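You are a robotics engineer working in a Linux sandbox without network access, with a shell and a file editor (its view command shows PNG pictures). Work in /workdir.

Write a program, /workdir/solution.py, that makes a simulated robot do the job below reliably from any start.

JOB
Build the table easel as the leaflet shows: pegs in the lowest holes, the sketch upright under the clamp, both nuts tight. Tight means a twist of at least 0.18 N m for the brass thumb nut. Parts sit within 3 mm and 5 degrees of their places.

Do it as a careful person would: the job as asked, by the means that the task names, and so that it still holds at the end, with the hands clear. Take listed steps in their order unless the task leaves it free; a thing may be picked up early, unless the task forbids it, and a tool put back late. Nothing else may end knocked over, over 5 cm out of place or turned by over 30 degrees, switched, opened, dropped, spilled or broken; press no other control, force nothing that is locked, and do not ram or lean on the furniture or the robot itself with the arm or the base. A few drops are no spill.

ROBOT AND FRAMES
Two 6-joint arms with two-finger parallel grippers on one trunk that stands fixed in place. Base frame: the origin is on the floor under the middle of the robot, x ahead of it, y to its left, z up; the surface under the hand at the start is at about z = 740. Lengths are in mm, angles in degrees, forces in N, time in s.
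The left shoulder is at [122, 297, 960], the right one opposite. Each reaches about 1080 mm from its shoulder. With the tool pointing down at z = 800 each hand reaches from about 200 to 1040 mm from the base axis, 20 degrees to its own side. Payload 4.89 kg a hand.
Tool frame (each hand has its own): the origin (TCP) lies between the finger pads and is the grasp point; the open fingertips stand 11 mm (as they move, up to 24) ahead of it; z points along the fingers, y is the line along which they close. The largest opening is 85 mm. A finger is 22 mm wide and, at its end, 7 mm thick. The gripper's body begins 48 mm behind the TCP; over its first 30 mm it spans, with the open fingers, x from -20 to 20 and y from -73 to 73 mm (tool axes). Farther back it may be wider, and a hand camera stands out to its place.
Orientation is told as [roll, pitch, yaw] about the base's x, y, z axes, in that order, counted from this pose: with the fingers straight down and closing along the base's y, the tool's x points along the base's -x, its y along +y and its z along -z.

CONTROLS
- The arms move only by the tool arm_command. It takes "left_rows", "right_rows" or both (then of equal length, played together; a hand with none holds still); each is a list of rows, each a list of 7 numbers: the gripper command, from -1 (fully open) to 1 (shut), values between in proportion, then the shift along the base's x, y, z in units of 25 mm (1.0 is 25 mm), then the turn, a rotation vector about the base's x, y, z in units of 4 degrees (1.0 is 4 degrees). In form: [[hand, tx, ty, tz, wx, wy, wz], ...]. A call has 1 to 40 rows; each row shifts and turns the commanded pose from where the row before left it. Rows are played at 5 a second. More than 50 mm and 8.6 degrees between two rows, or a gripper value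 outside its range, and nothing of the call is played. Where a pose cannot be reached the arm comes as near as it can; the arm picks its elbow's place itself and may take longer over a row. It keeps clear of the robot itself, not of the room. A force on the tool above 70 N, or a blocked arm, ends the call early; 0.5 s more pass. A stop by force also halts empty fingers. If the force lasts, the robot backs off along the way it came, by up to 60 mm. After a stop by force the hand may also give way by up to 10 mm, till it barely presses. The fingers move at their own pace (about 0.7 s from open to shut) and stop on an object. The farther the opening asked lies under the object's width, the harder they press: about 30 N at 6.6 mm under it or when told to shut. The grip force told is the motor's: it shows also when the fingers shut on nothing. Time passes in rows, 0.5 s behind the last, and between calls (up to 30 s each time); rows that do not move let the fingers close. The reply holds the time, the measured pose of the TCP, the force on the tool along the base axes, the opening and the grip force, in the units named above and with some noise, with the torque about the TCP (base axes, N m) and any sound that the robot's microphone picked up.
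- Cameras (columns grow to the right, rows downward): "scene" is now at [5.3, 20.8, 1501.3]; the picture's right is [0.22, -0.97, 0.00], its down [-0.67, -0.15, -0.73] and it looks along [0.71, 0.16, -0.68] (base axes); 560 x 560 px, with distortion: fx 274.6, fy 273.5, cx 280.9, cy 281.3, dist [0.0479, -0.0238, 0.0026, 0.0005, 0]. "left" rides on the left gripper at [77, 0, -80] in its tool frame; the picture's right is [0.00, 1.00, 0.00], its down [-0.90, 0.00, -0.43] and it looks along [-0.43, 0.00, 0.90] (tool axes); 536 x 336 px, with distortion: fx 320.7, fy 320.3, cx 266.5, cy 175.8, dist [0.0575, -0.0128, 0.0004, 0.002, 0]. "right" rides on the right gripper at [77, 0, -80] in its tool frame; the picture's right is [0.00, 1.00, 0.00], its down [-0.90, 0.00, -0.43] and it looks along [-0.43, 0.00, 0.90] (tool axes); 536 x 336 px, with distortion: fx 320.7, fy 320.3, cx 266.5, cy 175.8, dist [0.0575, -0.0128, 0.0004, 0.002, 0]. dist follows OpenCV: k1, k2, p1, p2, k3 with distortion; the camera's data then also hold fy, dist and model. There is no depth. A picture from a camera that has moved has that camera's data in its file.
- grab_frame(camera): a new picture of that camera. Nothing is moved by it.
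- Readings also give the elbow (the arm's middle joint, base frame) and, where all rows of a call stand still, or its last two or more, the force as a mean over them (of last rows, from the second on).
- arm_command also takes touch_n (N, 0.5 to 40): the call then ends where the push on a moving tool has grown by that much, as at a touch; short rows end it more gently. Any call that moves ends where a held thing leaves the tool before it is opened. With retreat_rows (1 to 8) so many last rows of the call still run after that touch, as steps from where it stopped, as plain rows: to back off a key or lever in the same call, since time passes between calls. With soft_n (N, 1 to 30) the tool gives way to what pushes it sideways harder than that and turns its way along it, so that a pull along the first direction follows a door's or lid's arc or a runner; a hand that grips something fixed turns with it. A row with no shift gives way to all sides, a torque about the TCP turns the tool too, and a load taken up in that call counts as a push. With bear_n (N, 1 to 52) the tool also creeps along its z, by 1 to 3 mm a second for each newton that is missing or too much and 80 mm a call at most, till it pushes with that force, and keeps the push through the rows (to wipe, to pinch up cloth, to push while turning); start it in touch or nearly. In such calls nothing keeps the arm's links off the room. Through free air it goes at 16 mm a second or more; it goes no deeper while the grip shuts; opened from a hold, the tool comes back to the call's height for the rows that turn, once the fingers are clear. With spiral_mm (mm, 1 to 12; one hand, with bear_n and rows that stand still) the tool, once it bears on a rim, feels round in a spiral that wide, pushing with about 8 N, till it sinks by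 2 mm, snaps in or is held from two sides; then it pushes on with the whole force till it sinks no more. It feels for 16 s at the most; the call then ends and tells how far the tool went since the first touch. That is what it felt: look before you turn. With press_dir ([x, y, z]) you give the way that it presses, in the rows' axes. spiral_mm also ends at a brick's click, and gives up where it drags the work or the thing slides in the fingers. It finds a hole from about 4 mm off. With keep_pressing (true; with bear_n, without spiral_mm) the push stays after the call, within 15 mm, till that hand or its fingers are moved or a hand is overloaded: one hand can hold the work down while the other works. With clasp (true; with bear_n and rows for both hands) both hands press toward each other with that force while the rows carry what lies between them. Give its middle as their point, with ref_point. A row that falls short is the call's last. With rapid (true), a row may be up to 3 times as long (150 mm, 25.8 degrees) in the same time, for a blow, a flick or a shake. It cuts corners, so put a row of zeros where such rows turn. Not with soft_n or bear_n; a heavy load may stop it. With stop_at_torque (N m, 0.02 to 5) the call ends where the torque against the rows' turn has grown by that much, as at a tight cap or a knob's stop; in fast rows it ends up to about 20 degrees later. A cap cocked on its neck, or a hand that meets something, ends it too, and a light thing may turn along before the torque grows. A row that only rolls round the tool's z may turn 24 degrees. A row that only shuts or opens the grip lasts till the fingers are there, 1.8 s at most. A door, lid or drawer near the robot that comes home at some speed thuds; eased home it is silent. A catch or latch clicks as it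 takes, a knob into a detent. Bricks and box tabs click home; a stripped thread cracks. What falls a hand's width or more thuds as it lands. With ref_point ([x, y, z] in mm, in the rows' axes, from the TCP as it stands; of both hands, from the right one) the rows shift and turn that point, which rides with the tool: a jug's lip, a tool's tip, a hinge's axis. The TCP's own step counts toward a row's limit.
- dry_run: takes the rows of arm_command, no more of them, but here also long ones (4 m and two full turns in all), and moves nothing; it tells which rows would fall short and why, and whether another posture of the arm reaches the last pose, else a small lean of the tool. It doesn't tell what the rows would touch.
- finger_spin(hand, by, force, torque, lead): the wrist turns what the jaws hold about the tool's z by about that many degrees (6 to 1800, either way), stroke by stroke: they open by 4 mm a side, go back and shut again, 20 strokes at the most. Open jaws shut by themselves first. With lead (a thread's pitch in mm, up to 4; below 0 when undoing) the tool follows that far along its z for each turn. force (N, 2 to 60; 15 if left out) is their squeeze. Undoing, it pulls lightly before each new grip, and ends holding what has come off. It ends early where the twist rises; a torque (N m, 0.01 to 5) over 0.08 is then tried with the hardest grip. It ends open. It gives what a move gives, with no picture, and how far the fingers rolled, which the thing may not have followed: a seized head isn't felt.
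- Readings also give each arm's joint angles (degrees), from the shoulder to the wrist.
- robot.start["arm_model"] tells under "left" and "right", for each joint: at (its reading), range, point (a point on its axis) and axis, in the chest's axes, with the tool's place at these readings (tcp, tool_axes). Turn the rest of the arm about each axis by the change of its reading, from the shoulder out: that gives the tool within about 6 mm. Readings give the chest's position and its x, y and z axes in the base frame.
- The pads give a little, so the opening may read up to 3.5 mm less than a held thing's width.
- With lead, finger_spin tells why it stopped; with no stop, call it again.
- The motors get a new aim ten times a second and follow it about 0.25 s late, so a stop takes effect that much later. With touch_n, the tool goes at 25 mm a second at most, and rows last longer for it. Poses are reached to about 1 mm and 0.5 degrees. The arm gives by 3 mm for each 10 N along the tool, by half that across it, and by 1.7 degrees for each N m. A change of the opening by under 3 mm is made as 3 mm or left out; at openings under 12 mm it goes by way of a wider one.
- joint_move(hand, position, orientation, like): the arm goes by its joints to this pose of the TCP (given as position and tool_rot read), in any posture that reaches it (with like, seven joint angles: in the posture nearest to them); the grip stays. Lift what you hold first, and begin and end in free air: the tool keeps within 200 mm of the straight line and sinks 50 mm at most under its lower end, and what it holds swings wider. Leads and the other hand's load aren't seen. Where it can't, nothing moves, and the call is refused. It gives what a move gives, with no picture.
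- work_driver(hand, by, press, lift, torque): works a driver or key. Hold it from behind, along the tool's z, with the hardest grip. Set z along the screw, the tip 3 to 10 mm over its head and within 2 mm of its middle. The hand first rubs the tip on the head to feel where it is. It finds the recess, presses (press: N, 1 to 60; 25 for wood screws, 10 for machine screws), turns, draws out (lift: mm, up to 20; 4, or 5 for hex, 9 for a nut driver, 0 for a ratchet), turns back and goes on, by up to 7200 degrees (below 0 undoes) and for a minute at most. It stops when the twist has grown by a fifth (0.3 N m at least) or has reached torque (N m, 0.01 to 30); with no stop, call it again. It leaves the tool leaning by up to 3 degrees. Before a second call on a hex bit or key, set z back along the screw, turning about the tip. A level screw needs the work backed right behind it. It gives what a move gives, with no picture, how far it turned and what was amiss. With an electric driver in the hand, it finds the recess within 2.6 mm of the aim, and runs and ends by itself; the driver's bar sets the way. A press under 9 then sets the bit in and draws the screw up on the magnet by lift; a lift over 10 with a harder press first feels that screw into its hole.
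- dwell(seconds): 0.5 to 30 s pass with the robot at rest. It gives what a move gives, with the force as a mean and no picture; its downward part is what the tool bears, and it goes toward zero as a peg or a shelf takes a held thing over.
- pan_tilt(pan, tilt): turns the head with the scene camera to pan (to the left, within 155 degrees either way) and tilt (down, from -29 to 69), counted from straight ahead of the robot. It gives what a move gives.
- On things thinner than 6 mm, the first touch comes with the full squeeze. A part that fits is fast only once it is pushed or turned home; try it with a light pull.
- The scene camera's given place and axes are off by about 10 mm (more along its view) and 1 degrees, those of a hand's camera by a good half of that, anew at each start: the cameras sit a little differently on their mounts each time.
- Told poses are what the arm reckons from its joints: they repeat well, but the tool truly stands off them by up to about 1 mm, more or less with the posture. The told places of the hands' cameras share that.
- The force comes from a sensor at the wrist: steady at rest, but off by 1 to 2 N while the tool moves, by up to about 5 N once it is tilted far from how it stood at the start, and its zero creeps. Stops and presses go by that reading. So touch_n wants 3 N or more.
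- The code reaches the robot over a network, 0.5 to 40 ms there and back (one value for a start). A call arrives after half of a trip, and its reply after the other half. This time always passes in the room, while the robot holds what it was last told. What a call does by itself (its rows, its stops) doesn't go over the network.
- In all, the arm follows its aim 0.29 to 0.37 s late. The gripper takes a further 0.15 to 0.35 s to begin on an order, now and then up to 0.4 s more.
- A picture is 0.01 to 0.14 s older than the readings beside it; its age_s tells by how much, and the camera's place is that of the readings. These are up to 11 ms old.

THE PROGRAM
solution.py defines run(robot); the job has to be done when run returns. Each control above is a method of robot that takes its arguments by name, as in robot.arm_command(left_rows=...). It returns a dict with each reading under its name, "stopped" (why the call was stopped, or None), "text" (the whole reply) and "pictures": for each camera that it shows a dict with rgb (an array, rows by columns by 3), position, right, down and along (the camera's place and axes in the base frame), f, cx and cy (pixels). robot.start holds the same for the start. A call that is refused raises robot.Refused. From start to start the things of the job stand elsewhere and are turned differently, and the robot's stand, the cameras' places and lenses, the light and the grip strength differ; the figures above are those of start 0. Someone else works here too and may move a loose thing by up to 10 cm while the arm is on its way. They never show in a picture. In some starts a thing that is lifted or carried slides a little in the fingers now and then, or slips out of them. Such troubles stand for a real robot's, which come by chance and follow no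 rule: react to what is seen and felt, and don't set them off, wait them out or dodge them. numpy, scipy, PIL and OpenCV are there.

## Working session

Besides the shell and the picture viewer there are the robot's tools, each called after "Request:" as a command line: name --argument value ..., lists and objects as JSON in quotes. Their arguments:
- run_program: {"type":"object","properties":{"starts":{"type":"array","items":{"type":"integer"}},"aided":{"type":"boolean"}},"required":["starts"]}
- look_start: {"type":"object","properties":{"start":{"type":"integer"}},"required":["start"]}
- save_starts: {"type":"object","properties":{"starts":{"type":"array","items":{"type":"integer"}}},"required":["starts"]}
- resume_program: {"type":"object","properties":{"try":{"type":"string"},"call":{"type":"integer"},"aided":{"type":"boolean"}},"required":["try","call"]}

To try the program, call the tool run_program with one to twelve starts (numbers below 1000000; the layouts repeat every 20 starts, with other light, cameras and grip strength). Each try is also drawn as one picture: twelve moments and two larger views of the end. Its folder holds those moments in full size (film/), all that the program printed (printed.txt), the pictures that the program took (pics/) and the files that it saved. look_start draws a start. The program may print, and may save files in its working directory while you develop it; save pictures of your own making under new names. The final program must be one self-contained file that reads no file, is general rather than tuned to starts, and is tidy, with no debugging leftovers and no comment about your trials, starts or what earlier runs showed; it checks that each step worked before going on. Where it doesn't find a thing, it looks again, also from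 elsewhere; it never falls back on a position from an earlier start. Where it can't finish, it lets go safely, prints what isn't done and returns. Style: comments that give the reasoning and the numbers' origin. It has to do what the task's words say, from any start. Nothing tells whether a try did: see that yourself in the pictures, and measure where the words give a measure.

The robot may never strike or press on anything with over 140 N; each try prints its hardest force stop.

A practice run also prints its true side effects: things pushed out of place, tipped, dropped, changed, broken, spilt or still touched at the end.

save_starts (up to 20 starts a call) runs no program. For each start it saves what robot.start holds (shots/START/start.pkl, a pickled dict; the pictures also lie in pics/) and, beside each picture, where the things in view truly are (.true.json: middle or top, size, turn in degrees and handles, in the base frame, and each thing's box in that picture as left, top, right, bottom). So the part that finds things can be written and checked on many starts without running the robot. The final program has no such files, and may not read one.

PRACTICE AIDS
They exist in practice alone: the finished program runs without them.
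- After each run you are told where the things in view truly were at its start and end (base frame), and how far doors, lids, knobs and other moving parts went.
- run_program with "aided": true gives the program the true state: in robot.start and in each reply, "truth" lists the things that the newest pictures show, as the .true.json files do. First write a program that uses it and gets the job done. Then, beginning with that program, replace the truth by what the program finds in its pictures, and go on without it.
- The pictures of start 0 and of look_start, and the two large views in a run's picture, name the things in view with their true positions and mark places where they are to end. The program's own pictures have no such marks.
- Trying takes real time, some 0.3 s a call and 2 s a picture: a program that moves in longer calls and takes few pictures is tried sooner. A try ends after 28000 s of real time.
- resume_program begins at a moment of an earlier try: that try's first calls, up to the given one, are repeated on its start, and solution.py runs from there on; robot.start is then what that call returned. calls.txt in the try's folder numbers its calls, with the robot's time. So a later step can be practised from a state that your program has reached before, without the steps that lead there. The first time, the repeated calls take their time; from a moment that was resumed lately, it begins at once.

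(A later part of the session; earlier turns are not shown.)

```bash
cd /workdir/dev && python3 - <<'E'
import pickle,numpy as np
for r in('035_start75','035_start79'):
    for n in (13,114):
        st=pickle.load(open(f'/workdir/runs/{r}/state_{n:02d}.pkl','rb'))
        print(r,n,[round(np.degrees(np.arctan2(p[1,0],p[0,0]))) for k,p,_ in st['things'] if k=='block'])
E
cd ../runs; for s in 71 73 74 76 77 80 81 82; do echo "-- $s"; sed -n '/checkpoint 13/,$p' 035_start$s/log.txt | grep "  easel\|found easel" | cut -c1-90; done; sed -n '/checkpoint 0/,/checkpoint 3/p' 035_start71/log.txt | grep -v "found\|seat\|arrived\|pads" | cut -c1-130 | head -70
```

```text
035_start75 13 [-94]
035_start75 114 [86]
035_start79 13 [-85]
035_start79 114 [95]
-- 71
 690.0   easel [-0.92  0.1   1.08 -0.   -0.    0.45] 0.66
 884.2   easel [-1.35 -4.86  0.07  0.    0.    0.87] 0.20
 930.5   found easel 0.70 [589.92  77.02 739.78]
 971.8   easel [-1.61  2.3  -0.19 -0.   -0.   -0.83] 0.57
1159.5   easel [ 2.49 -2.81  0.15 -0.    0.    0.85] 0.93
-- 73
 647.1   easel [-0.96 -0.23 -0.19  0.   -0.    0.36] 0.75
 845.8   easel [ 0.62  0.34 -0.28  0.   -0.   -0.12] 0.67
1035.3   easel [ 0.09  0.08 -0.05  0.    0.   -0.21] 0.88
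-- 74
 640.6   easel [ 0.19 -0.08 -0.43  0.   -0.   -0.04] 0.72
 835.1   easel [-0.94  0.91  0.48 -0.   -0.   -0.21] 0.79
1031.2   easel [ 0.87 -0.65  0.07  0.    0.    0.04] 0.91
-- 76
 561.6   easel [ 1.09  0.25 -0.38 -0.    0.   -0.07] 0.81
 783.5   found easel 0.78 [565.44  80.16 739.87]
 825.3   easel [-0.05  0.44  0.11  0.   -0.    0.26] 0.74
1016.4   easel [-0.15 -0.45  0.44  0.    0.   -0.17] 0.90
-- 77
 600.5   easel [-0.45 -0.01  0.55  0.    0.   -0.09] 0.67
 801.5   easel [-0.02  0.8  -0.05 -0.   -0.   -0.28] 0.82
 999.3   easel [ 0.2  -1.19  0.29  0.    0.    0.38] 0.93
-- 80
 551.4   easel [ 1.05  0.62  0.58  0.   -0.   -0.07] 0.67
 744.8   easel [ 0.34  0.52  0.86 -0.    0.    0.06] 0.64
 933.5   easel [-0.57 -0.67 -0.12  0.    0.   -0.17] 0.90
-- 81
 643.5   easel [-1.7  -0.99  1.07 -0.   -0.   -0.53] 0.70
 847.6   easel [ 0.45  0.56 -0.44 -0.   -0.    0.4 ] 0.61
1032.4   easel [ 0.57 -1.82 -0.04 -0.   -0.   -0.01] 0.89
-- 82
 609.6   easel [ 0.36  1.07  1.12  0.   -0.    0.16] 0.64
 793.4   easel [-0.37 -0.92 -0.25 -0.   -0.   -0.12] 0.63
 986.3   easel [-0.39 -1.23 -0.11  0.    0.   -0.04] 0.92
  34.2 == checkpoint 0
  34.2   spot [595.  70.] 0 2 97.61 nut
  34.2 take upright left merit -26.5 cost 10.0 opening 31
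  60.6 sight upright [-0.09 -0.18  0.09 -0.    0.   -0.08] 0.96
  63.5    # left ['stopped in row 11 (left hand): TOUCH'] [0.9 0.2 0.2] 30.80
  63.5   down [  0.04  -0.87 -13.13   0.1   -0.1    0.11] [ 1.1 -0.2  1.9] stopped in row 11 (left hand): the force on the tool ch
  63.5 TROUBLE the fingers met something on the way down to the upright 
 122.3   hunt upright 0.90 [554.15 380.94 747.87] 5
 122.3     close 0.95 [553.88 380.83 747.66] tilt 90.00
 142.0   hunt upright 0.85 [622.14 261.98 747.87] 5
 142.0     close 0.96 [622.09 262.02 747.56] tilt 90.00
 142.0 == checkpoint 100
 142.0   spot [595.  70.] 0 2 97.55 nut
 142.0 take cup right merit -1.0 cost 0.0 opening 69
 158.6 sight cup [ 0.05 -0.66  0.63  0.   -0.   -0.01] 0.62
 161.5   down [-0.24 -0.16  0.34 -0.    0.1   0.09] [-0.1  0.3  0. ] None 
 163.1   shut [-0.24 -0.16  0.14 -0.    0.1   0.09] 47.20 43.40 [-0.05  0.05  0.31]
 168.4   in hand [-0.14 -0.01 -0.01  0.01 -0.01  0.  ] 0.83
 172.3    # right ['stopped in row 17 (right hand): TOUCH'] [ 0.   0.1 -0.3] 47.20
 172.3   set down [0.14 0.22 0.72] [ 0.4 -0.1  0.4] stopped in row 17 (right hand): the force on the tool changed by as much as wa
 175.6 take upright left merit -1.0 cost 1.0 opening 44
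 182.4 sight upright [ 0.09 -0.46  0.08  0.    0.    0.09] 0.95
 185.3   down [-0.68 -0.38 -1.04 -0.11  0.1  -0.11] [-0.3  0.2 -0.2] None 
 186.9   shut [-0.82 -0.28 -1.03 -0.11  0.   -0.11] 22.10 43.80 [-0.32  0.08 -0.07]
 192.4   in hand [ 0.06 -0.06  0.08 -0.    0.01  0.07] 0.94
 196.5    # left ['stopped in row 18 (left hand): TOUCH'] [-0.5 -0.8 -0.7] 22.10
 196.5   set down [-0.62  0.33 -0.25] [ 0.9 -1.   1.4] stopped in row 18 (left hand): the force on the tool changed by as much as 
 199.8 take base left merit -4.6 cost 4.4 opening 60
 204.3 sight base [-0.14 -0.06 -0.47  0.   -0.    0.05] 0.95
 207.2   down [-0.01  0.82  0.25  0.13  0.07  0.13] [ 1.1  2.3 -0.7] None 
 209.1   shut [0.17 0.41 0.16 0.14 0.03 0.29] 37.90 43.70 [ 0.86  2.13 -0.64]
 215.4   in hand [ 0.07 -0.09 -0.    0.04 -0.1   0.13] 0.64
 215.4   loose [ 0.03  0.05 -0.17] 0.69 0.69
 219.8    # left ['stopped in row 18 (left hand): TOUCH'] [ 0.9  1.4 -5.7] 37.90
 219.8   set down [ 0.57  0.75 -0.16] [ 1.3  0.9 -7. ] stopped in row 18 (left hand): the force on the tool changed by as much as 
 223.1 == checkpoint 1
 236.4 measure left 5 0.98 [ 0.4   3.55 -1.84 -0.25 -0.22 -0.03] [595.72  70.84 739.66] -89.86
 254.1 measure right 5 0.97 [ 2.6   3.19 -1.82 -0.25 -0.07  0.3 ] [595.43  70.24 739.91] -89.85
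 254.1 == checkpoint 2
 254.1 == checkpoint 3
```

```bash
cd /workdir/runs; grep -l "553.0   stuck" 035*/log.txt; f=$(grep -l "553.0   stuck" 035*/log.txt); awk '$1>490 && $1<570' $f | grep -v arrived | cut -c1-130; grep -B3 -A12 AGAIN 035*/log.txt | cut -c1-150 | sed 's/^035_start//'
```

```text
035_start73/log.txt
 497.4 sight washer [-0.62  0.02  0.03 -0.   -0.   -0.  ] 0.95
 500.3   down [-0.11 -0.21  0.3   0.23 -0.2   0.17] [-0.3  1.   0.4] None 
 502.2   shut [-0.09 -0.07  0.2   0.23 -0.2   0.17] 19.50 42.30 [-0.31  0.86  0.59]
 508.4   in hand [ 0.23  0.04  0.    0.   -0.    0.  ] 0.85
 508.4   easel [ 0.6   0.92  0.38  0.   -0.   -0.01] 0.78
 508.4   mate [ 0.  0.  0.  0. -0. -0.] 0.00 top [-0. -0. -0.]
 510.0   in hand [ 0.27  0.   -0.    0.   -0.    0.  ] 0.83
 510.0   mate [ 0.  0. -0.  0. -0.  0.] 0.00 top [-0. -0. -0.]
 511.9   in hand [ 0.2   0.01  0.01  0.   -0.    0.  ] 0.87
 511.9   mate [ 0.  0.  0.  0. -0.  0.] 0.00 top [-0. -0. -0.]
 517.5      [ 0.   -0.36 12.23  0.13 -0.23 -0.08] [0. 0. 0.] [0. 0. 0.] 19.50
 518.4      [-0.51 -0.21 10.2   0.05 -0.18 -0.06] [0.3  0.51 2.55] [-0.14  0.    0.02] 19.50
 519.2      [ 0.08 -0.09 10.1   0.1  -0.1  -0.1 ] [-0.2   0.57  5.81] [-0.14 -0.06  0.04] 19.50
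 519.2   stuck 0 0 10.10
 524.1      [-0.22 -0.12 13.21  0.13 -0.23 -0.08] [0. 0. 0.] [0. 0. 0.] 19.50
 525.0      [ 0.51 -0.3  10.72  0.13 -0.23 -0.08] [-0.01 -1.04  0.51] [ 0.19 -0.02 -0.01] 19.50
 525.8      [ 0.25 -0.19 10.37  0.05 -0.18 -0.06] [ 0.4  -0.7   3.94] [ 0.12 -0.   -0.01] 19.50
 525.8   stuck 1.90 0.00 10.37
 530.7      [ 0.71  0.04 12.77  0.13 -0.23 -0.08] [0. 0. 0.] [0. 0. 0.] 19.50
 531.6      [ 0.3   0.17 10.71  0.13 -0.23 -0.08] [ 0.03  0.68 -0.04] [-0.1   0.    0.03] 19.50
 532.4      [ 0.77 -0.15 10.18  0.1  -0.1  -0.1 ] [0.12 0.5  3.81] [-0.11  0.06  0.01] 19.50
 532.4   stuck -1.90 0.00 10.18
 537.3      [ 1.03  0.26 13.06  0.13 -0.23 -0.08] [0. 0. 0.] [0. 0. 0.] 19.50
 538.2      [ 0.52  0.44 10.93  0.13 -0.23 -0.08] [-0.35 -0.26  0.65] [ 0.06 -0.09  0.02] 19.50
 539.0      [ 1.18  0.02 10.26  0.05 -0.18 -0.06] [-0.72 -0.87  4.63] [ 0.15 -0.14  0.03] 19.50
 539.0   stuck 0.95 1.65 10.26
 543.9      [ 0.35 -0.04 12.99  0.13 -0.23 -0.08] [0. 0. 0.] [0. 0. 0.] 19.50
 544.8      [ 1.01 -0.53 10.99  0.13 -0.23 -0.08] [ 0.12 -0.19  0.47] [0.06 0.01 0.01] 19.50
 545.6      [ 0.84 -0.24 10.23  0.12 -0.11  0.  ] [-0.09 -0.42  5.69] [ 0.06 -0.05  0.04] 19.50
 545.6   stuck -0.95 -1.65 10.23
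 550.5      [ 0.26 -0.22 12.95  0.13 -0.23 -0.08] [0. 0. 0.] [0. 0. 0.] 19.50
 551.4      [-0.1  -0.01 10.89  0.13 -0.23 -0.08] [ 0.22 -0.13  0.25] [ 0.02  0.03 -0.02] 19.50
 552.2      [ 0.39 -0.33 10.27  0.05 -0.18 -0.06] [-0.32  0.18  2.73] [-0.06 -0.02  0.01] 19.50
 553.0      [ 0.17 -0.01 10.24  0.02 -0.04 -0.08] [-0.2   0.21  7.71] [-0.1  -0.03  0.01] 19.50
 553.0   stuck -0.95 1.65 10.24
 558.0      [ 0.14  0.2  13.56  0.13 -0.23 -0.08] [0. 0. 0.] [0. 0. 0.] 19.50
 558.8      [-0.38  0.51 11.03  0.13 -0.23 -0.08] [ 0.47 -0.04  0.12] [ 0.02  0.07 -0.01] 19.50
 559.7      [ 0.24  0.38  7.95  0.13 -0.23 -0.08] [ 0.24 -0.49  0.21] [ 0.09  0.03 -0.  ] 19.50
 560.5      [-0.1   0.58  5.99  0.13 -0.23 -0.08] [-0.15 -0.26  1.02] [ 0.1  -0.04  0.02] 19.50
 561.3      [ 0.44  0.06  4.01  0.15 -0.24  0.02] [ 0.19 -0.23  3.41] [ 0.09 -0.03  0.01] 19.50
 565.0   result [ 0.17 -0.68  0.3   0.04 -0.02 -0.  ] 0.84 [0.84, 0.86, 0.86]
 565.0 == checkpoint 12
 565.0 take washer right merit -3.6 cost 0.0 opening 43
77/log.txt- 407.3      [ 0.02 -1.17 -1.39 -0.37 -0.01  0.08] [-0.1  -0.07  0.9 ] [-0.03 -0.04 -0.01] 15.70
77/log.txt- 408.2      [ 0.22 -1.01 -1.7  -0.27 -0.11  0.06] [-0.11 -1.12  5.79] [ 0.06 -0.12 -0.01] 15.70
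77/log.txt- 412.4   result [-0.64  0.25  2.76 -0.07  0.59  0.38] 0.72 [0.72, 0.68, 0.69]
77/log.txt: 412.4   AGAIN 2.76 True
77/log.txt- 416.7      [-0.2  -0.55  2.76 -0.27 -0.11  0.06] [0. 0. 0.] [0. 0. 0.] 15.70
77/log.txt- 417.6      [-0.2  -0.64  2.68 -0.37 -0.11  0.06] [ 0.18 -1.01  3.66] [-0.01  0.02 -0.  ] 15.70
77/log.txt- 418.5      [-0.29 -0.65  2.2  -0.17 -0.01  0.08] [ 0.06 -1.38  9.81] [ 0.01 -0.03 -0.01] 15.70
77/log.txt- 422.6   result [ 0.26  0.12 -1.27 -0.06 -0.23 -0.01] 0.88 [0.88, 0.88, 0.69]
77/log.txt- 422.6 == checkpoint 9
77/log.txt- 422.6 take clamp left merit -0.2 cost 0.0 opening 72
77/log.txt- 427.0   arrived 0.37 0.33
77/log.txt- 430.5   arrived 0.38 0.39
77/log.txt- 430.5 sight clamp [-0.76 -0.93  0.28  0.    0.   -0.  ] 0.98
77/log.txt- 433.7   down [ 0.3   0.21  0.02 -0.3  -0.    0.12] [ 0.2 -0.7  1. ] None 
77/log.txt- 435.6   shut [ 0.24  0.09  0.02 -0.3  -0.    0.12] 50.00 22.90 [ 0.08 -0.77  1.05]
77/log.txt- 442.2   arrived 1.17 0.35
--
79/log.txt- 349.8      [-0.12 -0.58 -2.52 -0.21 -0.21 -0.  ] [ 0.4   0.92 -0.23] [-0.06  0.05 -0.01] 15.50
79/log.txt- 350.6      [-0.15 -0.76 -3.17 -0.21 -0.21 -0.  ] [0.23 0.63 2.97] [-0.01  0.   -0.01] 15.50
79/log.txt- 354.5   result [-0.67  0.49  2.71 -0.16  0.63  0.68] 0.62 [0.62, 0.6, 0.72]
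79/log.txt: 354.5   AGAIN 2.71 True
79/log.txt- 358.6      [-0.22 -0.72  3.56 -0.21 -0.21 -0.  ] [0. 0. 0.] [0. 0. 0.] 15.50
79/log.txt- 359.4      [-0.22 -0.68  3.37 -0.21 -0.21 -0.  ] [-0.07 -0.98  5.21] [-0.   -0.09  0.  ] 15.50
79/log.txt- 360.3      [-0.37 -0.93  3.18 -0.11 -0.21 -0.  ] [ 0.07 -1.23  8.52] [ 0.09 -0.04  0.01] 15.50
79/log.txt- 364.1   result [ 0.19  0.33 -1.76 -0.16 -0.17  0.05] 0.88 [0.88, 0.88, 0.7]
79/log.txt- 364.1 == checkpoint 9
79/log.txt- 364.1 take clamp left merit 0.0 cost 0.0 opening 72
79/log.txt- 369.1   arrived 1.36 0.22
79/log.txt- 372.5   arrived 0.66 0.21
79/log.txt- 372.5 sight clamp [ 0.11  0.08  0.99 -0.    0.   -0.03] 0.98
79/log.txt- 375.4   down [ 0.13  0.69 -0.32  0.1   0.    0.05] [-0.6  0.4  0.2] None 
79/log.txt- 377.2   shut [ 0.13  0.69 -0.42  0.    0.    0.15] 50.00 32.00 [-0.61  0.5   0.18]
79/log.txt- 383.8   arrived 0.40 0.18
```

```bash
cd /workdir/runs; for s in 71 73 74 75 76 77 78 79 80 81 82; do echo "$s: $(awk '/take washer|take nut/{k=$3;printf " |%s ",k} /take cup/{k=""} /  mate/ && k!=""{for(i=1;i<=NF;i++) if($i=="top") printf "%s ",$(i-1)}' 035_start$s/log.txt)"; done; cd ../dev; python3 - <<'E'
from mont import mont
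import glob
f=sorted(glob.glob('/workdir/runs/035_start73/s*line_washer.jpg'))
g=sorted(glob.glob('/workdir/runs/035_start78/s*line_washer.jpg'))
print(f,g)
mont(f[:3]+f[3:4]+g[-2:],'/workdir/m0.png',3,0.5)
E
```

```text
71:  |washer 0.00 0.00 0.00  |washer 0.81 0.83 0.85  |nut 0.72 0.75 0.78  |nut  |nut 0.64 0.62 0.71 
73:  |washer 0.00 0.00 0.00  |washer 0.82 0.86 0.90  |nut  |nut 0.76 0.80 0.84  |nut 0.68 0.79 0.66 
74:  |washer 0.78 0.78 0.82  |washer 0.81 0.87 0.88  |nut 0.84 0.81 0.87  |nut 0.76 0.77 0.87 
75:  |washer 0.00 0.00 0.00  |washer 0.77 0.79 0.82  |nut 0.80 0.85 0.84  |nut 
76:  |washer 0.81 0.85 0.77  |washer 0.72 0.82 0.81  |nut 0.80 0.85 0.81  |nut  |nut 0.74 0.78 0.79 
77:  |washer 0.82 0.84 0.90  |washer 0.78 0.83 0.83  |nut 0.80 0.81 0.81  |nut 0.72 0.67 0.74 
78:  |washer 0.00 0.00 0.00  |washer  |washer 0.50 0.50 0.50 
79:  |washer 0.81 0.84 0.83  |washer 0.00 0.00 0.00  |nut 0.54 0.69 0.73  |nut 
80:  |washer 0.78 0.80 0.80  |washer 0.00 0.00 0.00  |nut 0.56 0.61 0.61  |nut 0.76 0.79 0.76 
81:  |washer 0.00 0.00 0.00  |washer 0.00 0.00 0.00  |nut  |nut 0.76 0.82 0.80  |nut 0.60 0.63 0.64 
82:  |washer 0.00 0.00 0.00  |washer 0.81 0.80 0.82  |nut 0.68 0.76  |nut 0.64 0.65 0.78 
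['/workdir/runs/035_start73/s034_line_washer.jpg', '/workdir/runs/035_start73/s035_line_washer.jpg', '/workdir/runs/035_start73/s036_line_washer.jpg', '/workdir/runs/035_start73/s039_line_washer.jpg', '/workdir/runs/035_start73/s040_line_washer.jpg', '/workdir/runs/035_start73/s041_line_washer.jpg'] ['/workdir/runs/035_start78/s044_line_washer.jpg', '/workdir/runs/035_start78/s045_line_washer.jpg', '/workdir/runs/035_start78/s046_line_washer.jpg', '/workdir/runs/035_start78/s052_line_washer.jpg', '/workdir/runs/035_start78/s053_line_washer.jpg', '/workdir/runs/035_start78/s054_line_washer.jpg']
```

View /workdir/m0.png

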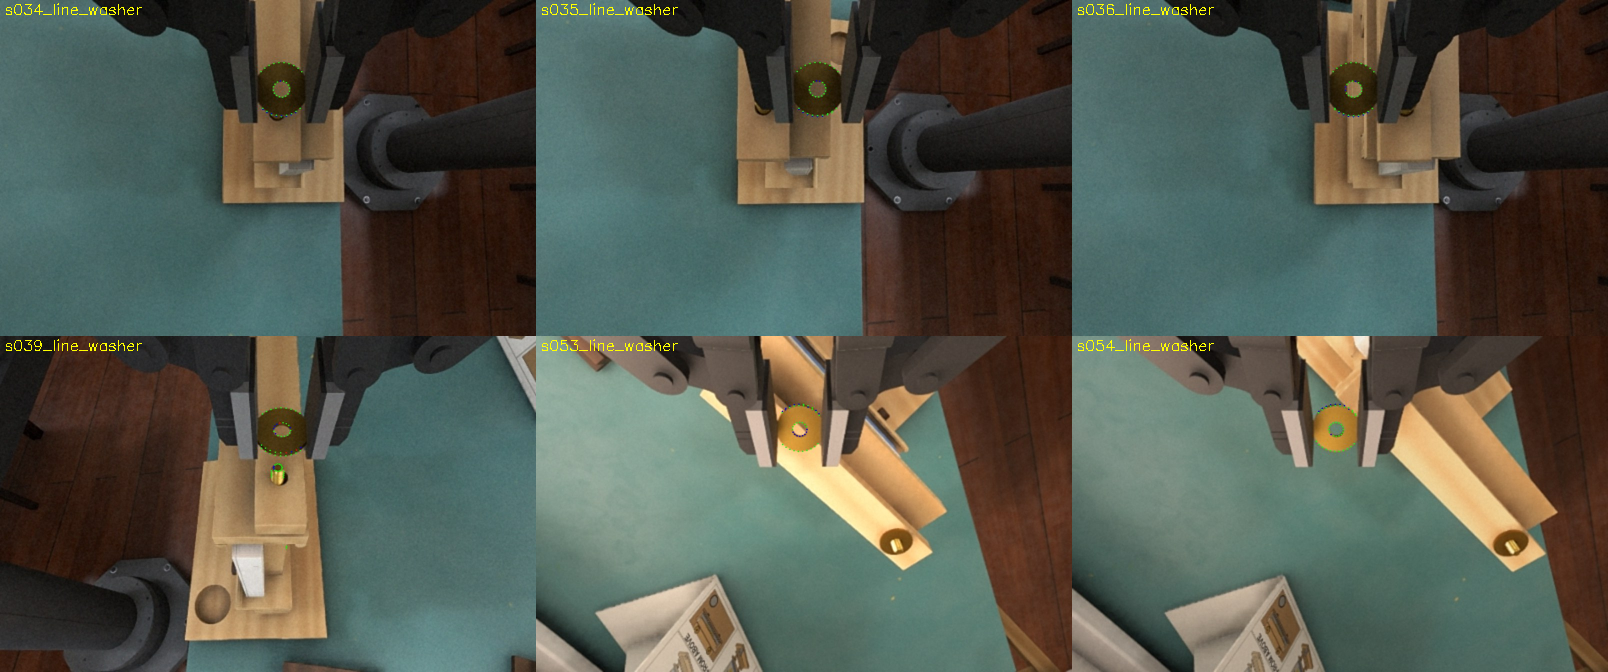

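```bash
cd /workdir/dev && sed -n 1,110p p4_fit.py
```

```text
# ---------------------------------------------------------------------------
# Pictures, and fitting a shape's edges to them.
# ---------------------------------------------------------------------------
class View:
    """A hand camera's picture, with its lens and its pose."""

    def __init__(self, picture, arm):
        self.rgb = np.asarray(picture["rgb"])
        self.size = np.array(self.rgb.shape[1::-1])
        self.f = np.array([picture["f"], picture.get("fy", picture["f"])])
        self.c = np.array([picture["cx"], picture["cy"]])
        self.dist = np.asarray(picture.get("dist", np.zeros(5)), float)
        self.arm, self.tool, self.width = arm, arm.pose, arm.width
        self.load = []      # the boxes of what the hand held, once that is measured
        self.hang()
        # Brightness and two colour differences. Colour weighs double: it tells things
        # apart, while brightness also steps at shadows.
        r, g, b = np.moveaxis(cv2.GaussianBlur(self.rgb.astype(np.float32), (0, 0), 0.6), 2, 0)
        self.tones = np.dstack([(r + g + b) / 3, r - g, 0.5 * (r + g) - b])

    def hang(self):
        """Set the pose by the arm's camera mount, and mark the pixels that show the fingers.
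        The camera's told place strays from the told TCP by about 2 mm, whichever way the
        hand is turned. The fingers go by the TCP, so the camera is hung on that."""
        self.pose = self.tool @ self.arm.mount
        self.blind = self.covered([(self.tool @ T, half) for T, half in finger_boxes(self.width)], 3)

    def covered(self, solids, border):
        """The pixels that the boxes cover, with a border."""
        mask = np.zeros(self.rgb.shape[:2], np.uint8)
        for solid in solids:
            points = apply(inv(self.pose), corners(*solid))
            if points[:, 2].min() > 10:
                cv2.fillConvexPoly(mask, cv2.convexHull(self.pixels(points).astype(np.int32)), 1)
        return cv2.dilate(mask, np.ones((2 * border + 1,) * 2, np.uint8)) > 0

    def tints(self):
        """Logarithms of red over green, blue over green and green. A camera's colour cast
        and gain only add a constant to each."""
        r, g, b = np.moveaxis(np.log(cv2.GaussianBlur(self.rgb.astype(np.float32), (0, 0), 0.8) + 4), 2, 0)
        return np.dstack([r - g, b - g, g])

    def pixels(self, in_camera):
        x, y = (in_camera[:, :2] / np.maximum(in_camera[:, 2:], 1.0)).T
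        k1, k2, p1, p2, k3 = self.dist
        r2 = np.minimum(x * x + y * y, 2.5)
        radial = 1 + r2 * (k1 + r2 * (k2 + r2 * k3))
        return np.c_[x * radial + 2 * p1 * x * y + p2 * (r2 + 2 * x * x),
                     y * radial + p1 * (r2 + 2 * y * y) + 2 * p2 * x * y] * self.f + self.c

    def project(self, points):
        return self.pixels(apply(inv(self.pose), np.reshape(points, (-1, 3))))

    def shows(self, uv, border=3):
        ok = ((uv > border) & (uv < self.size - 1 - border)).all(1)
        ok[ok] = ~self.blind[uv[ok, 1].round().astype(int), uv[ok, 0].round().astype(int)]
        return ok

    def rays(self, uv):
        lens = np.array([[self.f[0], 0, self.c[0]], [0, self.f[1], self.c[1]], [0, 0, 1]])
        p = cv2.undistortPoints(np.reshape(uv, (-1, 1, 2)).astype(float), lens, self.dist).reshape(-1, 2)
        return unit(np.c_[p, np.ones(len(p))] @ self.pose[:3, :3].T)

    def at_height(self, uv, z):
        rays = self.rays(uv)
        return self.pose[:3, 3] + rays * ((z - self.pose[2, 3]) / rays[:, 2:])

    def steps(self, uv, normal, reach):
        """The steepness of the picture along each normal, every half pixel."""
        offsets = np.arange(-reach - 1, reach + 1.01, 0.5)
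        tangent = normal[:, ::-1] * [-1, 1]
        profile = 0
        for side in (-1.2, 0, 1.2):
            grid = (uv + side * tangent)[:, None] + offsets[:, None] * normal[:, None]
            profile = profile + cv2.remap(self.tones, grid.astype(np.float32), None, cv2.INTER_CUBIC,
                                          borderMode=cv2.BORDER_REPLICATE) / 3
        return offsets[2:-2], np.linalg.norm(profile[:, 4:] - profile[:, :-4], axis=2) / 2


class Trace:
    """The edge points of one shape in one picture, each with the steps found near it."""
    FAINT = 2.5     # grey levels a pixel: wood grain and the cameras' noise stay under this

    def __init__(self, view, shape, in_camera, screens=()):
        self.view = view
        eye = inv(in_camera)[:3, 3]
        points, tangents, worth = shape.seen_from(eye)
        cam = apply(in_camera, points)
        uv = view.pixels(cam)
        along = view.pixels(apply(in_camera, points + 0.5 * tangents)) - uv
        keep = (cam[:, 2] > 30) & view.shows(uv) & (np.linalg.norm(along, axis=1) * cam[:, 2] > 0.15 * view.f[0])
        keep[keep] = ~hidden(points[keep], eye, shape.solids)
        keep[keep] = ~hidden(apply(view.pose, cam[keep]), view.pose[:3, 3], [*screens, *view.load], 0.8)
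        self.points, self.uv, self.worth = points[keep], uv[keep], worth[keep]
        self.normal = unit(along[keep])[:, ::-1] * [-1, 1]

    def search(self, reach):
        """Keep the three steepest steps within reach of each point."""
        self.found = np.full((len(self.uv), 3), 1e3)
        self.steep = np.zeros((len(self.uv), 3))
        if len(self.uv):
            offsets, s = self.view.steps(self.uv, self.normal, reach)
            a, b, c = s[:, :-2], s[:, 1:-1], s[:, 2:]
            peaks = np.where((b >= a) & (b > c) & (b > self.FAINT), b, 0)
            where = offsets[1:-1] + 0.25 * (a - c) / np.minimum(a - 2 * b + c, -1e-6)
            best = np.argsort(-peaks, 1)[:, :3]
            self.steep = np.take_along_axis(peaks, best, 1)
            self.found = np.where(self.steep > 0, np.take_along_axis(where, best, 1), 1e3)
```

```bash
cd /workdir/dev && cat > t_looks.py <<'E'
from vw import *
from t_hand import find
for kind,tm in (('washer',508.4),('nut',647.1)):
  W,arm,v=load(None,find('035_start73',tm)); th=arm.load; F=FITTINGS[kind]
  place=[p for k,p in STEPS if k==kind][0]; mate=sorted(W.built(['upright']),key=lambda t:gap(t.place,place)[0])[0]
  for g in [g for g in grips(kind) if g.builds][::len(likenesses(kind))]:
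    res=[]
    for look in [(0,0,27),(0,25,14),(12,0,27),(20,0,14),(20,20,14),(26,20,14),(26,14,14),(32,20,14)]:
      n=[]
      for a in range(0,360,45):
        goal=W.base.pose@place@rz(a); v.tool=W.station(goal,g.tool,F,look); v.width=g.width; v.hang(); th.pose=v.tool@inv(g.tool); v.load=th.solids()
        t=Trace(v,mate.shape,inv(v.pose)@mate.pose,[s for o in W.things if o not in (mate,th) for s in o.solids()])
        n.append(int((t.points[:,2]>POST).sum()))
      res.append(min(n))
    print(kind,g.cost,res)
E
python3 t_looks.py
```

```text
washer 0 [24, 11, 24, 24, 24, 24, 24, 24]
washer 2 [0, 0, 16, 16, 16, 16, 16, 16]
washer 3 [24, 24, 24, 24, 24, 24, 24, 24]
washer 9 [0, 0, 0, 20, 0, 0, 0, 14]
nut 0 [22, 4, 22, 22, 22, 22, 22, 22]
```

```bash
cd /workdir/dev && cat ed.py && python3 - <<'E'
from ed import *
sub('p5_arm.py','''        """Hand, wrist and forearm as balls in the base frame."""
        hand = hand_balls(width)
        links = [np.c_[np.linspace(a, b, n), np.full(n, 52.0)]
                 for a, b, n in zip(chain, chain[1:], (8, 3, 3))]
''','''        """Hand, wrist and forearm as balls in the base frame. The forearm's end is 64 mm in
        radius and the wrist's links 46 mm; each gets the model's 6 mm of doubt on top."""
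        hand = hand_balls(width)
        links = [np.c_[np.linspace(a, b, len(radii)), radii]
                 for a, b, radii in zip(chain, chain[1:], ([70] * 10, (70, 64, 52, 52), (52, 52, 52)))]
''')
sub('p8_hands.py','''class Hands(Room):
    latest = None       # the kind of thing that a hand last went for
''','''class Hands(Room):
    def __init__(self, robot):
        super().__init__(robot)
        self.latest = None      # the kind of thing that a hand last went for
        self.misses = collections.Counter()     # by arm and grip; one that has missed is liked less
''')
sub('p8_hands.py','''                    found.append(hold._replace(merit=hold.merit + merit - AMPLE, opening=min(width, hold.opening or 85)))''',
'''                    merit += hold.merit - AMPLE - 4 * self.misses[arm, hold.grip]
                    found.append(hold._replace(merit=merit, opening=min(width, hold.opening or 85)))''')
sub('p8_hands.py','''        self.park(self.other(arm))
        arm.opening = hold.opening
''','''        self.misses[arm, grip] += 1     # until the thing is in the fingers
        self.park(self.other(arm))
        arm.opening = hold.opening
''')
sub('p8_hands.py','''        arm.load, arm.hold = thing, hold._replace(source=thing.pose)
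''','''        arm.load, arm.hold = thing, hold._replace(source=thing.pose)
        self.misses[arm, grip] -= 1
''')
f='p9_job.py'
sub(f,'''    "washer": Fitting([10], 5.3, 3, [(0, 0, 27), (0, 25, 14), (0, -25, 14)], 32),
    "nut": Fitting([8], 5.3, 3, [(0, 0, 27), (0, 25, 14), (0, -25, 14)], 30),''',
'''    "washer": Fitting([10], 5.3, 3, [(0, 0, 27), (24, 20, 14), (24, -20, 14), (22, 0, 14)], 32),
    "nut": Fitting([8], 5.3, 3, [(0, 0, 27), (24, 20, 14), (24, -20, 14)], 30),''')
sub(f,'''# measures the mates, as (lengthwise, towards the front, over the first gate). A board hides
# what is under it, so it is held aside, and lengthwise once so that the far stud shows too.''',
'''# measures the mates, as (away from the camera, towards the front, over the first gate). A part
# hides what is under it, so it is held aside; a board so far that both studs show.''')
sub(f,'''        self.base = None
        self.doubted''','''        self.base = None
        self.block_x = None     # the way that the small parts' block points
        self.doubted''')
sub(f,'''        if kind == "block":     # its edges are the same both ways round, but not its brass
            pose = max((pose, pose @ rz(180)), key=lambda T: sum(
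                plan.brass(T @ seat) for seat in SEATS["nut"] + SEATS["washer"]))
''','''        if kind == "block":     # its edges are the same both ways round, but not its brass, while it has all
            if self.block_x is None:
                self.block_x = max((pose, pose @ rz(180)), key=lambda T: sum(
                    plan.brass(T @ seat) for seat in SEATS["nut"] + SEATS["washer"]))[:3, 0]
            pose = pose if pose[:3, 0] @ self.block_x > 0 else pose @ rz(180)
''')
sub(f,'''        keep_off = [self.base.footprint(40)]
        for _ in range(4):''','''        if kind in self.doubted and self.missing(kind) and self.fallen_home(kind, place):
            return
        keep_off = [self.base.footprint(40)]
        for _ in range(4):''')
sub(f,'''                self.take(thing, hold)
                return self.seat(hold.arm, hold.place)
''','''                self.take(thing, hold)
                return self.seat(hold.arm)
''')
sub(f,'''    def brace(self, arm, busy):
        """Press the base down while the other hand goes through the busy poses: a peg takes
        more force than the 6 N at which the base slides. With 48 N on the plate's front half,
        friction holds 40 N in line with the peg, and 20 N from the plate's far end."""
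        obstacles''','''    def brace(self, arm, goal, tool):
        """Press the base down for the other hand, which has that pose in a peg's frame: a peg
        takes more force than the 6 N at which the base slides. With 48 N on the plate's front
        half, friction holds 40 N in line with the peg, and 20 N from the plate's far end."""
        fitting = FITTINGS["peg"]
        busy = [self.station(goal, tool, fitting), goal @ shift(0, 0, -15) @ tool, goal @ tool @ shift(0, 0, -fitting.retreat)]
        obstacles''')
sub(f,'''            home = goal @ inv(thing.held)
            self.brace(self.other(arm), [station(), goal @ shift(0, 0, -15) @ inv(thing.held), home @ shift(0, 0, -fitting.retreat)])
''','''            self.brace(self.other(arm), goal, inv(thing.held))
''')
between(f,'''        move, edges = fit(views, easel, self.base.pose, CLOSE_UP''','''        log("  easel"''','''
        def trial(x=0, y=0, yaw=0):
            start = self.base.pose @ shift(x, y) @ rz(yaw) @ inv(self.base.pose)
            parts = [Thing(t.kind, start @ t.pose) for t in easel]
            move, edges = fit(views, parts, self.base.pose, CLOSE_UP, self.solids(easel), (14, 8, 4, 2.5))
            return move @ start, edges

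        move, edges = trial()
        if edges < 0.55:    # a push or a nut's twist may have moved it farther than one fit reaches
            starts = itertools.product((-8, 0, 8), (-8, 0, 8), (-4, 0, 4))
            move, edges = max(itertools.starmap(trial, starts), key=lambda found: found[1])
''')
E
grep -n "def sight_easel" -A26 p9_job.py
```

```text
def sub(f,old,new):
    s=open(f).read(); assert s.count(old)==1,(f,old,s.count(old)); open(f,'w').write(s.replace(old,new))
def between(f,a,b,new):
    s=open(f).read(); i=s.index(a); j=s.index(b,i) if b else len(s); open(f,'w').write(s[:i]+new+s[j:])
401:    def sight_easel(self, views):
402-        """Find what is built so far in new pictures, and return how it has moved."""
403-        easel = self.built()
404-        self.move_easel(shift(0, 0, self.table - self.base.pose[2, 3]))
405-
406-        def trial(x=0, y=0, yaw=0):
407-            start = self.base.pose @ shift(x, y) @ rz(yaw) @ inv(self.base.pose)
408-            parts = [Thing(t.kind, start @ t.pose) for t in easel]
409-            move, edges = fit(views, parts, self.base.pose, CLOSE_UP, self.solids(easel), (14, 8, 4, 2.5))
410-            return move @ start, edges
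411-
412-        move, edges = trial()
413-        if edges < 0.55:    # a push or a nut's twist may have moved it farther than one fit reaches
414-            starts = itertools.product((-8, 0, 8), (-8, 0, 8), (-4, 0, 4))
415-            move, edges = max(itertools.starmap(trial, starts), key=lambda found: found[1])
416-        log("  easel", untwist(inv(self.base.pose) @ move @ self.base.pose), edges)  #DEV
417-        if edges < 0.4:
418-            shot("lost", views[-1], easel, self.solids(easel))  #DEV
419-            raise Trouble("the easel is not where it was")
420-        self.move_easel(move)
421-        return move
422-
423-    def line_up(self, arm, place, views):
424-        """Measure the load and its mates in the same pictures, so that the camera's own
425-        errors cancel, and return the pose that the load is to end in."""
426-        thing = arm.load
427-        views.append(arm.look())
```

```bash
cd /workdir/dev && python3 - <<'E'
from ed import *
f='p9_job.py'
sub(f,'''            move, edges = max(itertools.starmap(trial, starts), key=lambda found: found[1])
''','''            best = max(itertools.starmap(trial, starts), key=lambda found: found[1])
            move, edges = best if best[1] > edges + 0.1 else (move, edges)
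''')
between(f,'    def inspect(self','    def finish(self','''    def inspect(self, arm, thing, goal):
        """The pose that a part is to end in, and how far it stands out of it, or None if it is
        not there: by a new picture, and if that does not show it, from other sides too."""
        thing.pose, views = goal, [arm.look()]
        if thing.kind == "peg":     # the push may have moved the base
            thing.pose = goal = self.sight_easel(views) @ goal
        for look_again in (False, True):
            if look_again:
                self.other(arm).back_out()
                views += self.close_ups(arm, thing.middle())
            pivot = goal @ shift(0, 0, thing.hull()[:, 2].mean())
            trials = [(height, *fit(views, [Thing(thing.kind, goal @ shift(0, 0, height))], pivot, (2, 2, 3, 1, 1, 1), self.solids([thing])))
                      for height in (0, 5, 10)]
            height, move, edges = max(trials, key=lambda trial: trial[2] - 0.02 * trial[0])
            found = move @ goal @ shift(0, 0, height)
            log("  result", untwist(inv(goal) @ found), edges, [round(float(t[2]), 2) for t in trials])  #DEV
            shot("done_" + thing.kind, views[0], [t for t in self.built() if t is not thing] + [Thing(thing.kind, found)])  #DEV
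            if edges > 0.45:
                return goal, (inv(goal) @ found)[2, 3]
        return goal, None

''')
between(f,'    def seat(self','    def screw(self','''    def seat(self, arm):
        """Build the load in, let go, and make sure of it."""
        thing, fitting = arm.load, FITTINGS[arm.load.kind]
        goal = self.approach(arm, arm.hold.place)
        (self.drive if thing.kind == "peg" else self.insert)(arm, goal, fitting)
        tool = inv(thing.held)
        self.make_sure(arm, thing, goal, tool, self.finish(arm, goal, fitting))

    def stand_by(self, arm, thing, tool):
        """Bring the open hand before a part on the easel, to where it backs off after seating it."""
        arm.opening = arm.hold.grip.width + 12
        self.travel(arm, thing.pose @ tool @ shift(0, 0, -FITTINGS[thing.kind].retreat))

    def fallen_home(self, kind, place):
        """Whether a missing part has dropped into its place; then it is made sure of like any other."""
        thing = Thing(kind, self.base.pose @ place)
        for hold in sorted(self.seatings(thing, place), key=lambda hold: -hold.merit)[:1]:
            arm, thing.pose = hold.arm, self.base.pose @ hold.place
            arm.hold = hold
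            self.park(self.other(arm))
            with self.minding([thing]):
                self.stand_by(arm, thing, hold.grip.tool)
                goal, proud = self.inspect(arm, thing, thing.pose)
            if proud is not None:
                self.things.append(thing)
                self.make_sure(arm, thing, goal, hold.grip.tool, tight=kind != "nut")
                return True
        return False

    def make_sure(self, arm, thing, goal, tool, tight):
        """Look at a part that is let go, and if it is short of its place, press it on where it
        is. Pictures tell that to 1.5 mm for a peg, else to 2.5 mm."""
        fitting, helper = FITTINGS[thing.kind], self.other(arm)
        for last in (False, False, True):
            goal, proud = self.inspect(arm, thing, goal)
            if proud is None:
                raise Trouble("the %s is not seen in its place" % thing.kind)
            thing.pose = goal @ shift(0, 0, max(proud, 0))
            # A washer that hangs on its stud's thread is run down by the nut.
            home = tight and proud < {"peg": 1.5, "washer": np.inf}.get(thing.kind, 2.5)
            if home or last:
                break
            log("  AGAIN", proud, tight)  #DEV
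            if gap(arm.aim, thing.pose @ tool)[0] > fitting.retreat + 30:
                self.stand_by(arm, thing, tool)
            arm.way_out = arm.aim
            if thing.kind == "peg":
                if helper.way_out is None:
                    self.brace(helper, goal, tool)
                self.poke(arm, thing.pose)
            elif not arm.line(thing.pose @ tool, 5, touch_n=6):
                arm.jaws(0)
                arm.load, thing.held = thing, inv(tool)
                arm.hold, arm.gripped = arm.hold._replace(source=thing.pose), thing.held
                if thing.kind != "nut":
                    self.press(arm, goal, fitting._replace(push=fitting.push + 4), (arm.force, arm.torque))
                tight = self.finish(arm, goal, fitting)
            arm.back_out()
        if not tight or (proud > 3 and not home):
            self.flaws.append("a %s is %s" % (thing.kind, "%.0f mm short of its place" % proud if tight else "not tight"))
        thing.place = EASEL @ inv(FEET) @ arm.hold.place if thing.kind == "upright" else arm.hold.place
        for part in self.built():
            part.pose = self.base.pose @ part.place
        helper.back_out()
        self.park(helper)

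''')
sub('t_plan.py',"def seat(s,arm,turned):\n        t=arm.load;","def seat(s,arm):\n        turned=arm.hold.place; t=arm.load;")
sub('t_plan.py',"s.brace(h,[goal@shift(0,0,d)@inv(t.held) for d in (46,0)])","s.brace(h,goal,inv(t.held))")
E
cat > t_71.py <<'E'
from vw import *
from t_hand import find
import time
W,arm,v=load(None,find('035_start71',884.2)); v.load=arm.load.solids(); DEV['shots']=False
t=time.time(); W.sight_easel([v]); print(time.time()-t, W.base.pose[:3,3], heading(W.base.pose[:3,0]))
E
python3 t_71.py; (python3 t_plan.py 0 1 2 3 4 5 6 7 8 9 > /tmp/p0.txt 2>&1 & python3 t_plan.py 10 11 12 13 14 15 16 17 18 19 > /tmp/p1.txt 2>&1; wait); cat /tmp/p0.txt /tmp/p1.txt | cut -c1-330
```

```text
  easel [-5.48 -5.22  1.18 -0.   -0.   -4.43] 0.68
5.115799427032471 [590.7   77.56 741.  ] -94.1466903004839
0  bas:L0>(655,110) base(655,110,-10) | upr:L-0 upr:L-3 peg:L-8 [-61|-15,-55,42] peg:R-1 [60|-45,-55,15] led:L0 can:R-4 cla:L0 rai:L0 was:L-5 was:R-6 nut:L-2 nut:L-4 cup:L-5 rows 1129 22s
1  upr:L-2>(690,212) peg:R0>(629,-210) bas:L-2>(665,0) base(665,0,0) | upr:L-2 upr:L0 peg:L-4 [-60|15,-55,30] peg:R-3 [60|-45,-55,15] led:L0 can:R-3 cla:L-1 rai:L-8 was:R-7 was:R-5 nut:R-12>(630,240) nut:L-2 nut:R-2 cup:R-5 rows 1361 41s
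2  cup:R-1>(600,-270) peg:L-0>(630,150) bas:R-2>(615,-50) base(615,-50,0) | upr:L-1 upr:L0 peg:L-2 [-60|15,-55,30] peg:R-3 [60|-45,-55,15] led:L0 can:R-1 cla:L-0 rai:L-1 was:R-5 was:R-3 nut:R-2 nut:R0 cup:R-5 rows 1259 26s
3  bas:L0>(595,0) base(595,0,0) | upr:L-1 upr:L0 peg:L-3 [-60|15,-55,30] peg:R-2 [60|-45,-55,15] led:L-4 can:R0 cla:L0 rai:L0 was:R-6 was:R-3 nut:R-3 nut:R0 cup:R-5 rows 1121 27s
4  cup:R-2>(660,-360) bas:L-4>(665,100) base(665,100,0) | upr:L0 upr:L0 peg:L-6 [-60|15,-55,30] peg:L-5>(629,300) peg:R-5 [60|-45,-55,15] led:L-10>(698,417) led:L0 can:R-5 cla:L0 rai:L-4 was:L-6 was:R-7 nut:R0>(630,-210) nut:L-2 nut:R0>(630,-210) nut:L-5 cup:R-5 rows 1553 45s
5  upr:L-8>(774,458) bas:L-4>(585,130) base(585,130,10) | upr:L0 upr:L0 peg:L-4 [-60|15,-55,30] peg:R-3 [60|-45,-55,15] led:L0 can:R-2 cla:L0 rai:L0 was:L-6 was:R-6 nut:L-2 nut:L-2 cup:R-6 rows 1211 27s
6  cup:R-0>(600,-480) bas:L-2>(615,0) base(615,0,0) | upr:L-1 upr:L0 peg:L-6 [-60|15,-55,30] peg:R-3 [60|-45,-55,15] led:L0 can:R0 cla:L-5 rai:L0 was:R-6 was:R-3 nut:R-5 nut:R0 cup:R-5 rows 1202 41s
7  bas:R0>(605,-50) base(605,-50,0) | upr:L-2 upr:L-2 peg:L-3 [-60|15,-55,30] peg:R-3 [60|-45,-55,15] led:L0 can:R0 cla:L-0 rai:L-1 was:R-4 was:R-3 nut:R-1 nut:R0 cup:R-5 rows 1125 34s
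8  bas:R0>(635,-50) base(635,-50,0) | upr:L-1 upr:L-1 peg:L-3 [-60|15,-55,30] peg:R-3 [60|-45,-55,15] led:R-10 can:R0 cla:L-1 rai:L-3 was:R-5 was:R-3 nut:R-3 nut:R0 cup:R-5 rows 1127 26s
9  bas:L0>(615,120) base(615,120,20) | upr:L0 upr:L-1 peg:L-0 [-60|15,-55,30] peg:R-7 [61|15,-55,42] led:L-12>(608,447) led:L0 can:R-8 cla:L0 rai:L0 was:L-6 was:L-6 nut:L-2 nut:L-8 cup:R-5 rows 1185 31s
10  cup:R0>(570,-150) peg:R-1>(570,-269) bas:R-6>(595,80) base(595,80,0) | upr:L-4 upr:L-19>(599,272) upr:L-1 peg:L-6 [-60|15,-55,30] peg:R-2 [60|-45,-55,15] led:L0 can:R-1 cla:L0 rai:L0 was:R-7 was:R-4 nut:L-6 nut:R-1 cup:R-5 rows 1283 31s
11  upr:L-9>(628,392) cup:R-1>(570,-300) bas:L-5>(595,120) base(595,120,0) | upr:L0 upr:L0 peg:L-4 [-60|15,-55,30] peg:R-2 [60|-45,-55,15] led:L0 can:R-1 cla:L0 rai:L0 was:L-6 was:R-6 nut:L-2 nut:R-3 cup:R-5 rows 1325 28s
12  cup:L0>(600,480) bas:L0>(605,0) base(605,0,0) | upr:L-1 upr:L-3 peg:L-3 [-60|15,-55,30] peg:R-3 [60|-45,-55,15] led:L-12 can:R0 cla:L0 rai:L0 was:R-6 was:R-3 nut:R-4 nut:R0 cup:L-6 rows 1154 31s
13  cup:R0>(600,-390) bas:L0>(615,30) base(615,30,0) | upr:L-0 upr:L-1 peg:L-6 [-60|15,-55,30] peg:R-2 [60|-45,-55,15] led:L0 can:R-1 cla:L0 rai:L0 was:R-6 was:R-3 nut:R-12>(600,240) nut:L0 nut:R-0 cup:R-5 rows 1273 34s
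14  bas:L-0>(595,-50) base(595,-50,0) | upr:L-3 upr:L-3 peg:L-11 [-60|15,-55,30] peg:R-3 [60|-45,-55,15] led:L0 can:R0 cla:L-0 rai:L-0 was:R-4 was:R-3 nut:R-0 nut:R0 cup:R-5 rows 1113 32s
15  bas:L0>(595,130) base(595,130,10) | upr:L0 upr:L-0 peg:L-5 [-60|15,-55,30] peg:L-9>(600,-300) peg:R-3 [60|-45,-55,15] led:L0 can:R-3 cla:L0 rai:L-2 was:L-6 was:R-6 nut:L-2 nut:L-6 cup:R-5 rows 1221 33s
16  bas:L0>(565,80) base(565,80,20) | upr:L-1 upr:L-1 peg:L-0 [-60|15,-55,30] peg:R-6 [61|15,-55,42] led:L-4 can:R-2 cla:L-2 rai:L0 was:L-6 was:R-5 nut:L-4 nut:R-2 cup:R-5 rows 1130 25s
17  upr:L-0>(607,182) bas:R0>(595,-20) base(595,-20,0) | upr:L-1 upr:L0 peg:L-4 [-60|15,-55,30] peg:R-3 [60|-45,-55,15] led:L-0 can:R0 cla:L-0 rai:L-0 was:R-5 was:R-3 nut:R-2 nut:R0 cup:R-5 rows 1199 28s
18  peg:R-0>(599,-150) bas:L0>(595,80) base(595,80,10) | upr:L0 upr:L0 peg:L-2 [-60|15,-55,30] peg:R-3 [60|-45,-55,15] led:L0 can:R-1 cla:L0 rai:L0 was:R-8 was:R-6 nut:L-5 nut:R-3 cup:R-5 rows 1206 46s
19  base(618,76,6) | upr:L0 upr:L-1 peg:L-2 [-60|15,-55,30] peg:R-3 [60|-45,-55,15] led:L0 can:R-1 cla:L0 rai:L0 was:L-5 was:R-5 nut:L-2 nut:L-3 cup:R-5 rows 1060 26s
```

```bash
cd /workdir/dev && cat z_force.py; cat build.py; cat > z_absent.py <<'E'
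_build=Job.build
def build(self,kind,place):
    log('ABSENT TEST',kind)
    _i=Job.inspect
    def inspect(s,*a):
        g,p=_i(s,*a); log('ABSENT RESULT',kind,p); return g,None
    Job.inspect=inspect
    try: self.fallen_home(kind,place)
    except Trouble as e: log('ABSENT TROUBLE',e)
    Job.inspect=_i
    _build(self,kind,place)
Job.build=build
E
python3 build.py z_absent.py
```

```text
# practice only: let chosen parts fall out of the fingers once, to exercise the recovery
FORCE={'todo':None,'rows':None}
_take,_play,_run=Hands.take,Arm.play,run
def take(self,thing,hold):
    FORCE['rows']=None; _take(self,thing,hold)
    if thing.kind in FORCE['todo']: FORCE['todo'].remove(thing.kind); FORCE['rows']=int(FORCE['rng'].integers(0,7))
def play(self,poses,**o):
    k=FORCE['rows']
    if k is None or not self.load: return _play(self,poses,**o)
    FORCE['rows']=None; k=min(k,len(poses)-1); p=poses[:k+3]; rows=self.rows(p+p[-1:]*2)
    for r in rows[k:]: r[0]=1-min(self.hold.grip.width+20,85)/42.5
    self.read(self.robot.arm_command(**{self.side+'_rows':rows})); self.aim=self.pose; self.lost=True; self.opening=min(self.hold.grip.width+20,85)
    log('FORCED',self.load.kind,k,self.pose[:3,3]); raise Trouble('forced drop of the '+self.load.kind)
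Hands.take,Arm.play=take,play
def run(robot):
    rng=FORCE['rng']=np.random.default_rng(int(np.asarray(robot.start['pictures']['scene']['rgb'],int).sum())%100000)
    FORCE['todo']=[str(k) for group in GROUPS for k in rng.choice(group,1)]; print('forcing',FORCE['todo'])
    _run(robot)
GROUPS=[['upright','ledge','clamp','rail'],['peg'],['washer'],['nut'],['cup']]
# build.py [final] [strict] [stop=N] [resume=TRY:STEP] [extra files]
import sys,glob,pickle,base64
src=''.join(open(p).read() for p in sorted(glob.glob('/workdir/dev/p[0-9]*_*.py')))
args=sys.argv[1:]; kv=dict(a.split('=') for a in args if '=' in a)
if 'final' in args: src=''.join(l for l in src.splitlines(True) if not l.rstrip().endswith('#DEV'))
else:
    res=None
    if 'resume' in kv:
        t,k=kv['resume'].split(':'); raw=open(f'/workdir/runs/{t}/state_{int(k):02d}.pkl','rb').read(); res=base64.b64encode(raw).decode()
        tm=pickle.loads(raw)['time']; calls=[l.split() for l in open(f'/workdir/runs/{t}/calls.txt')]
        print('resume at call',[c for c in calls if abs(float(c[1])-tm)<.16],tm)
    src+='\n\n'+open('/workdir/dev/x_dev.py').read()+f'\nSTRICT={"strict" in args}\nSTOP={kv.get("stop",99)}\nRESUME={res!r}\n'
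    for e in args:
        if e.endswith('.py'): src+='\n\n'+open('/workdir/dev/'+e).read()
open('/workdir/solution.py','w').write(src)
print(len(src.splitlines()),'lines')
2192 lines
```

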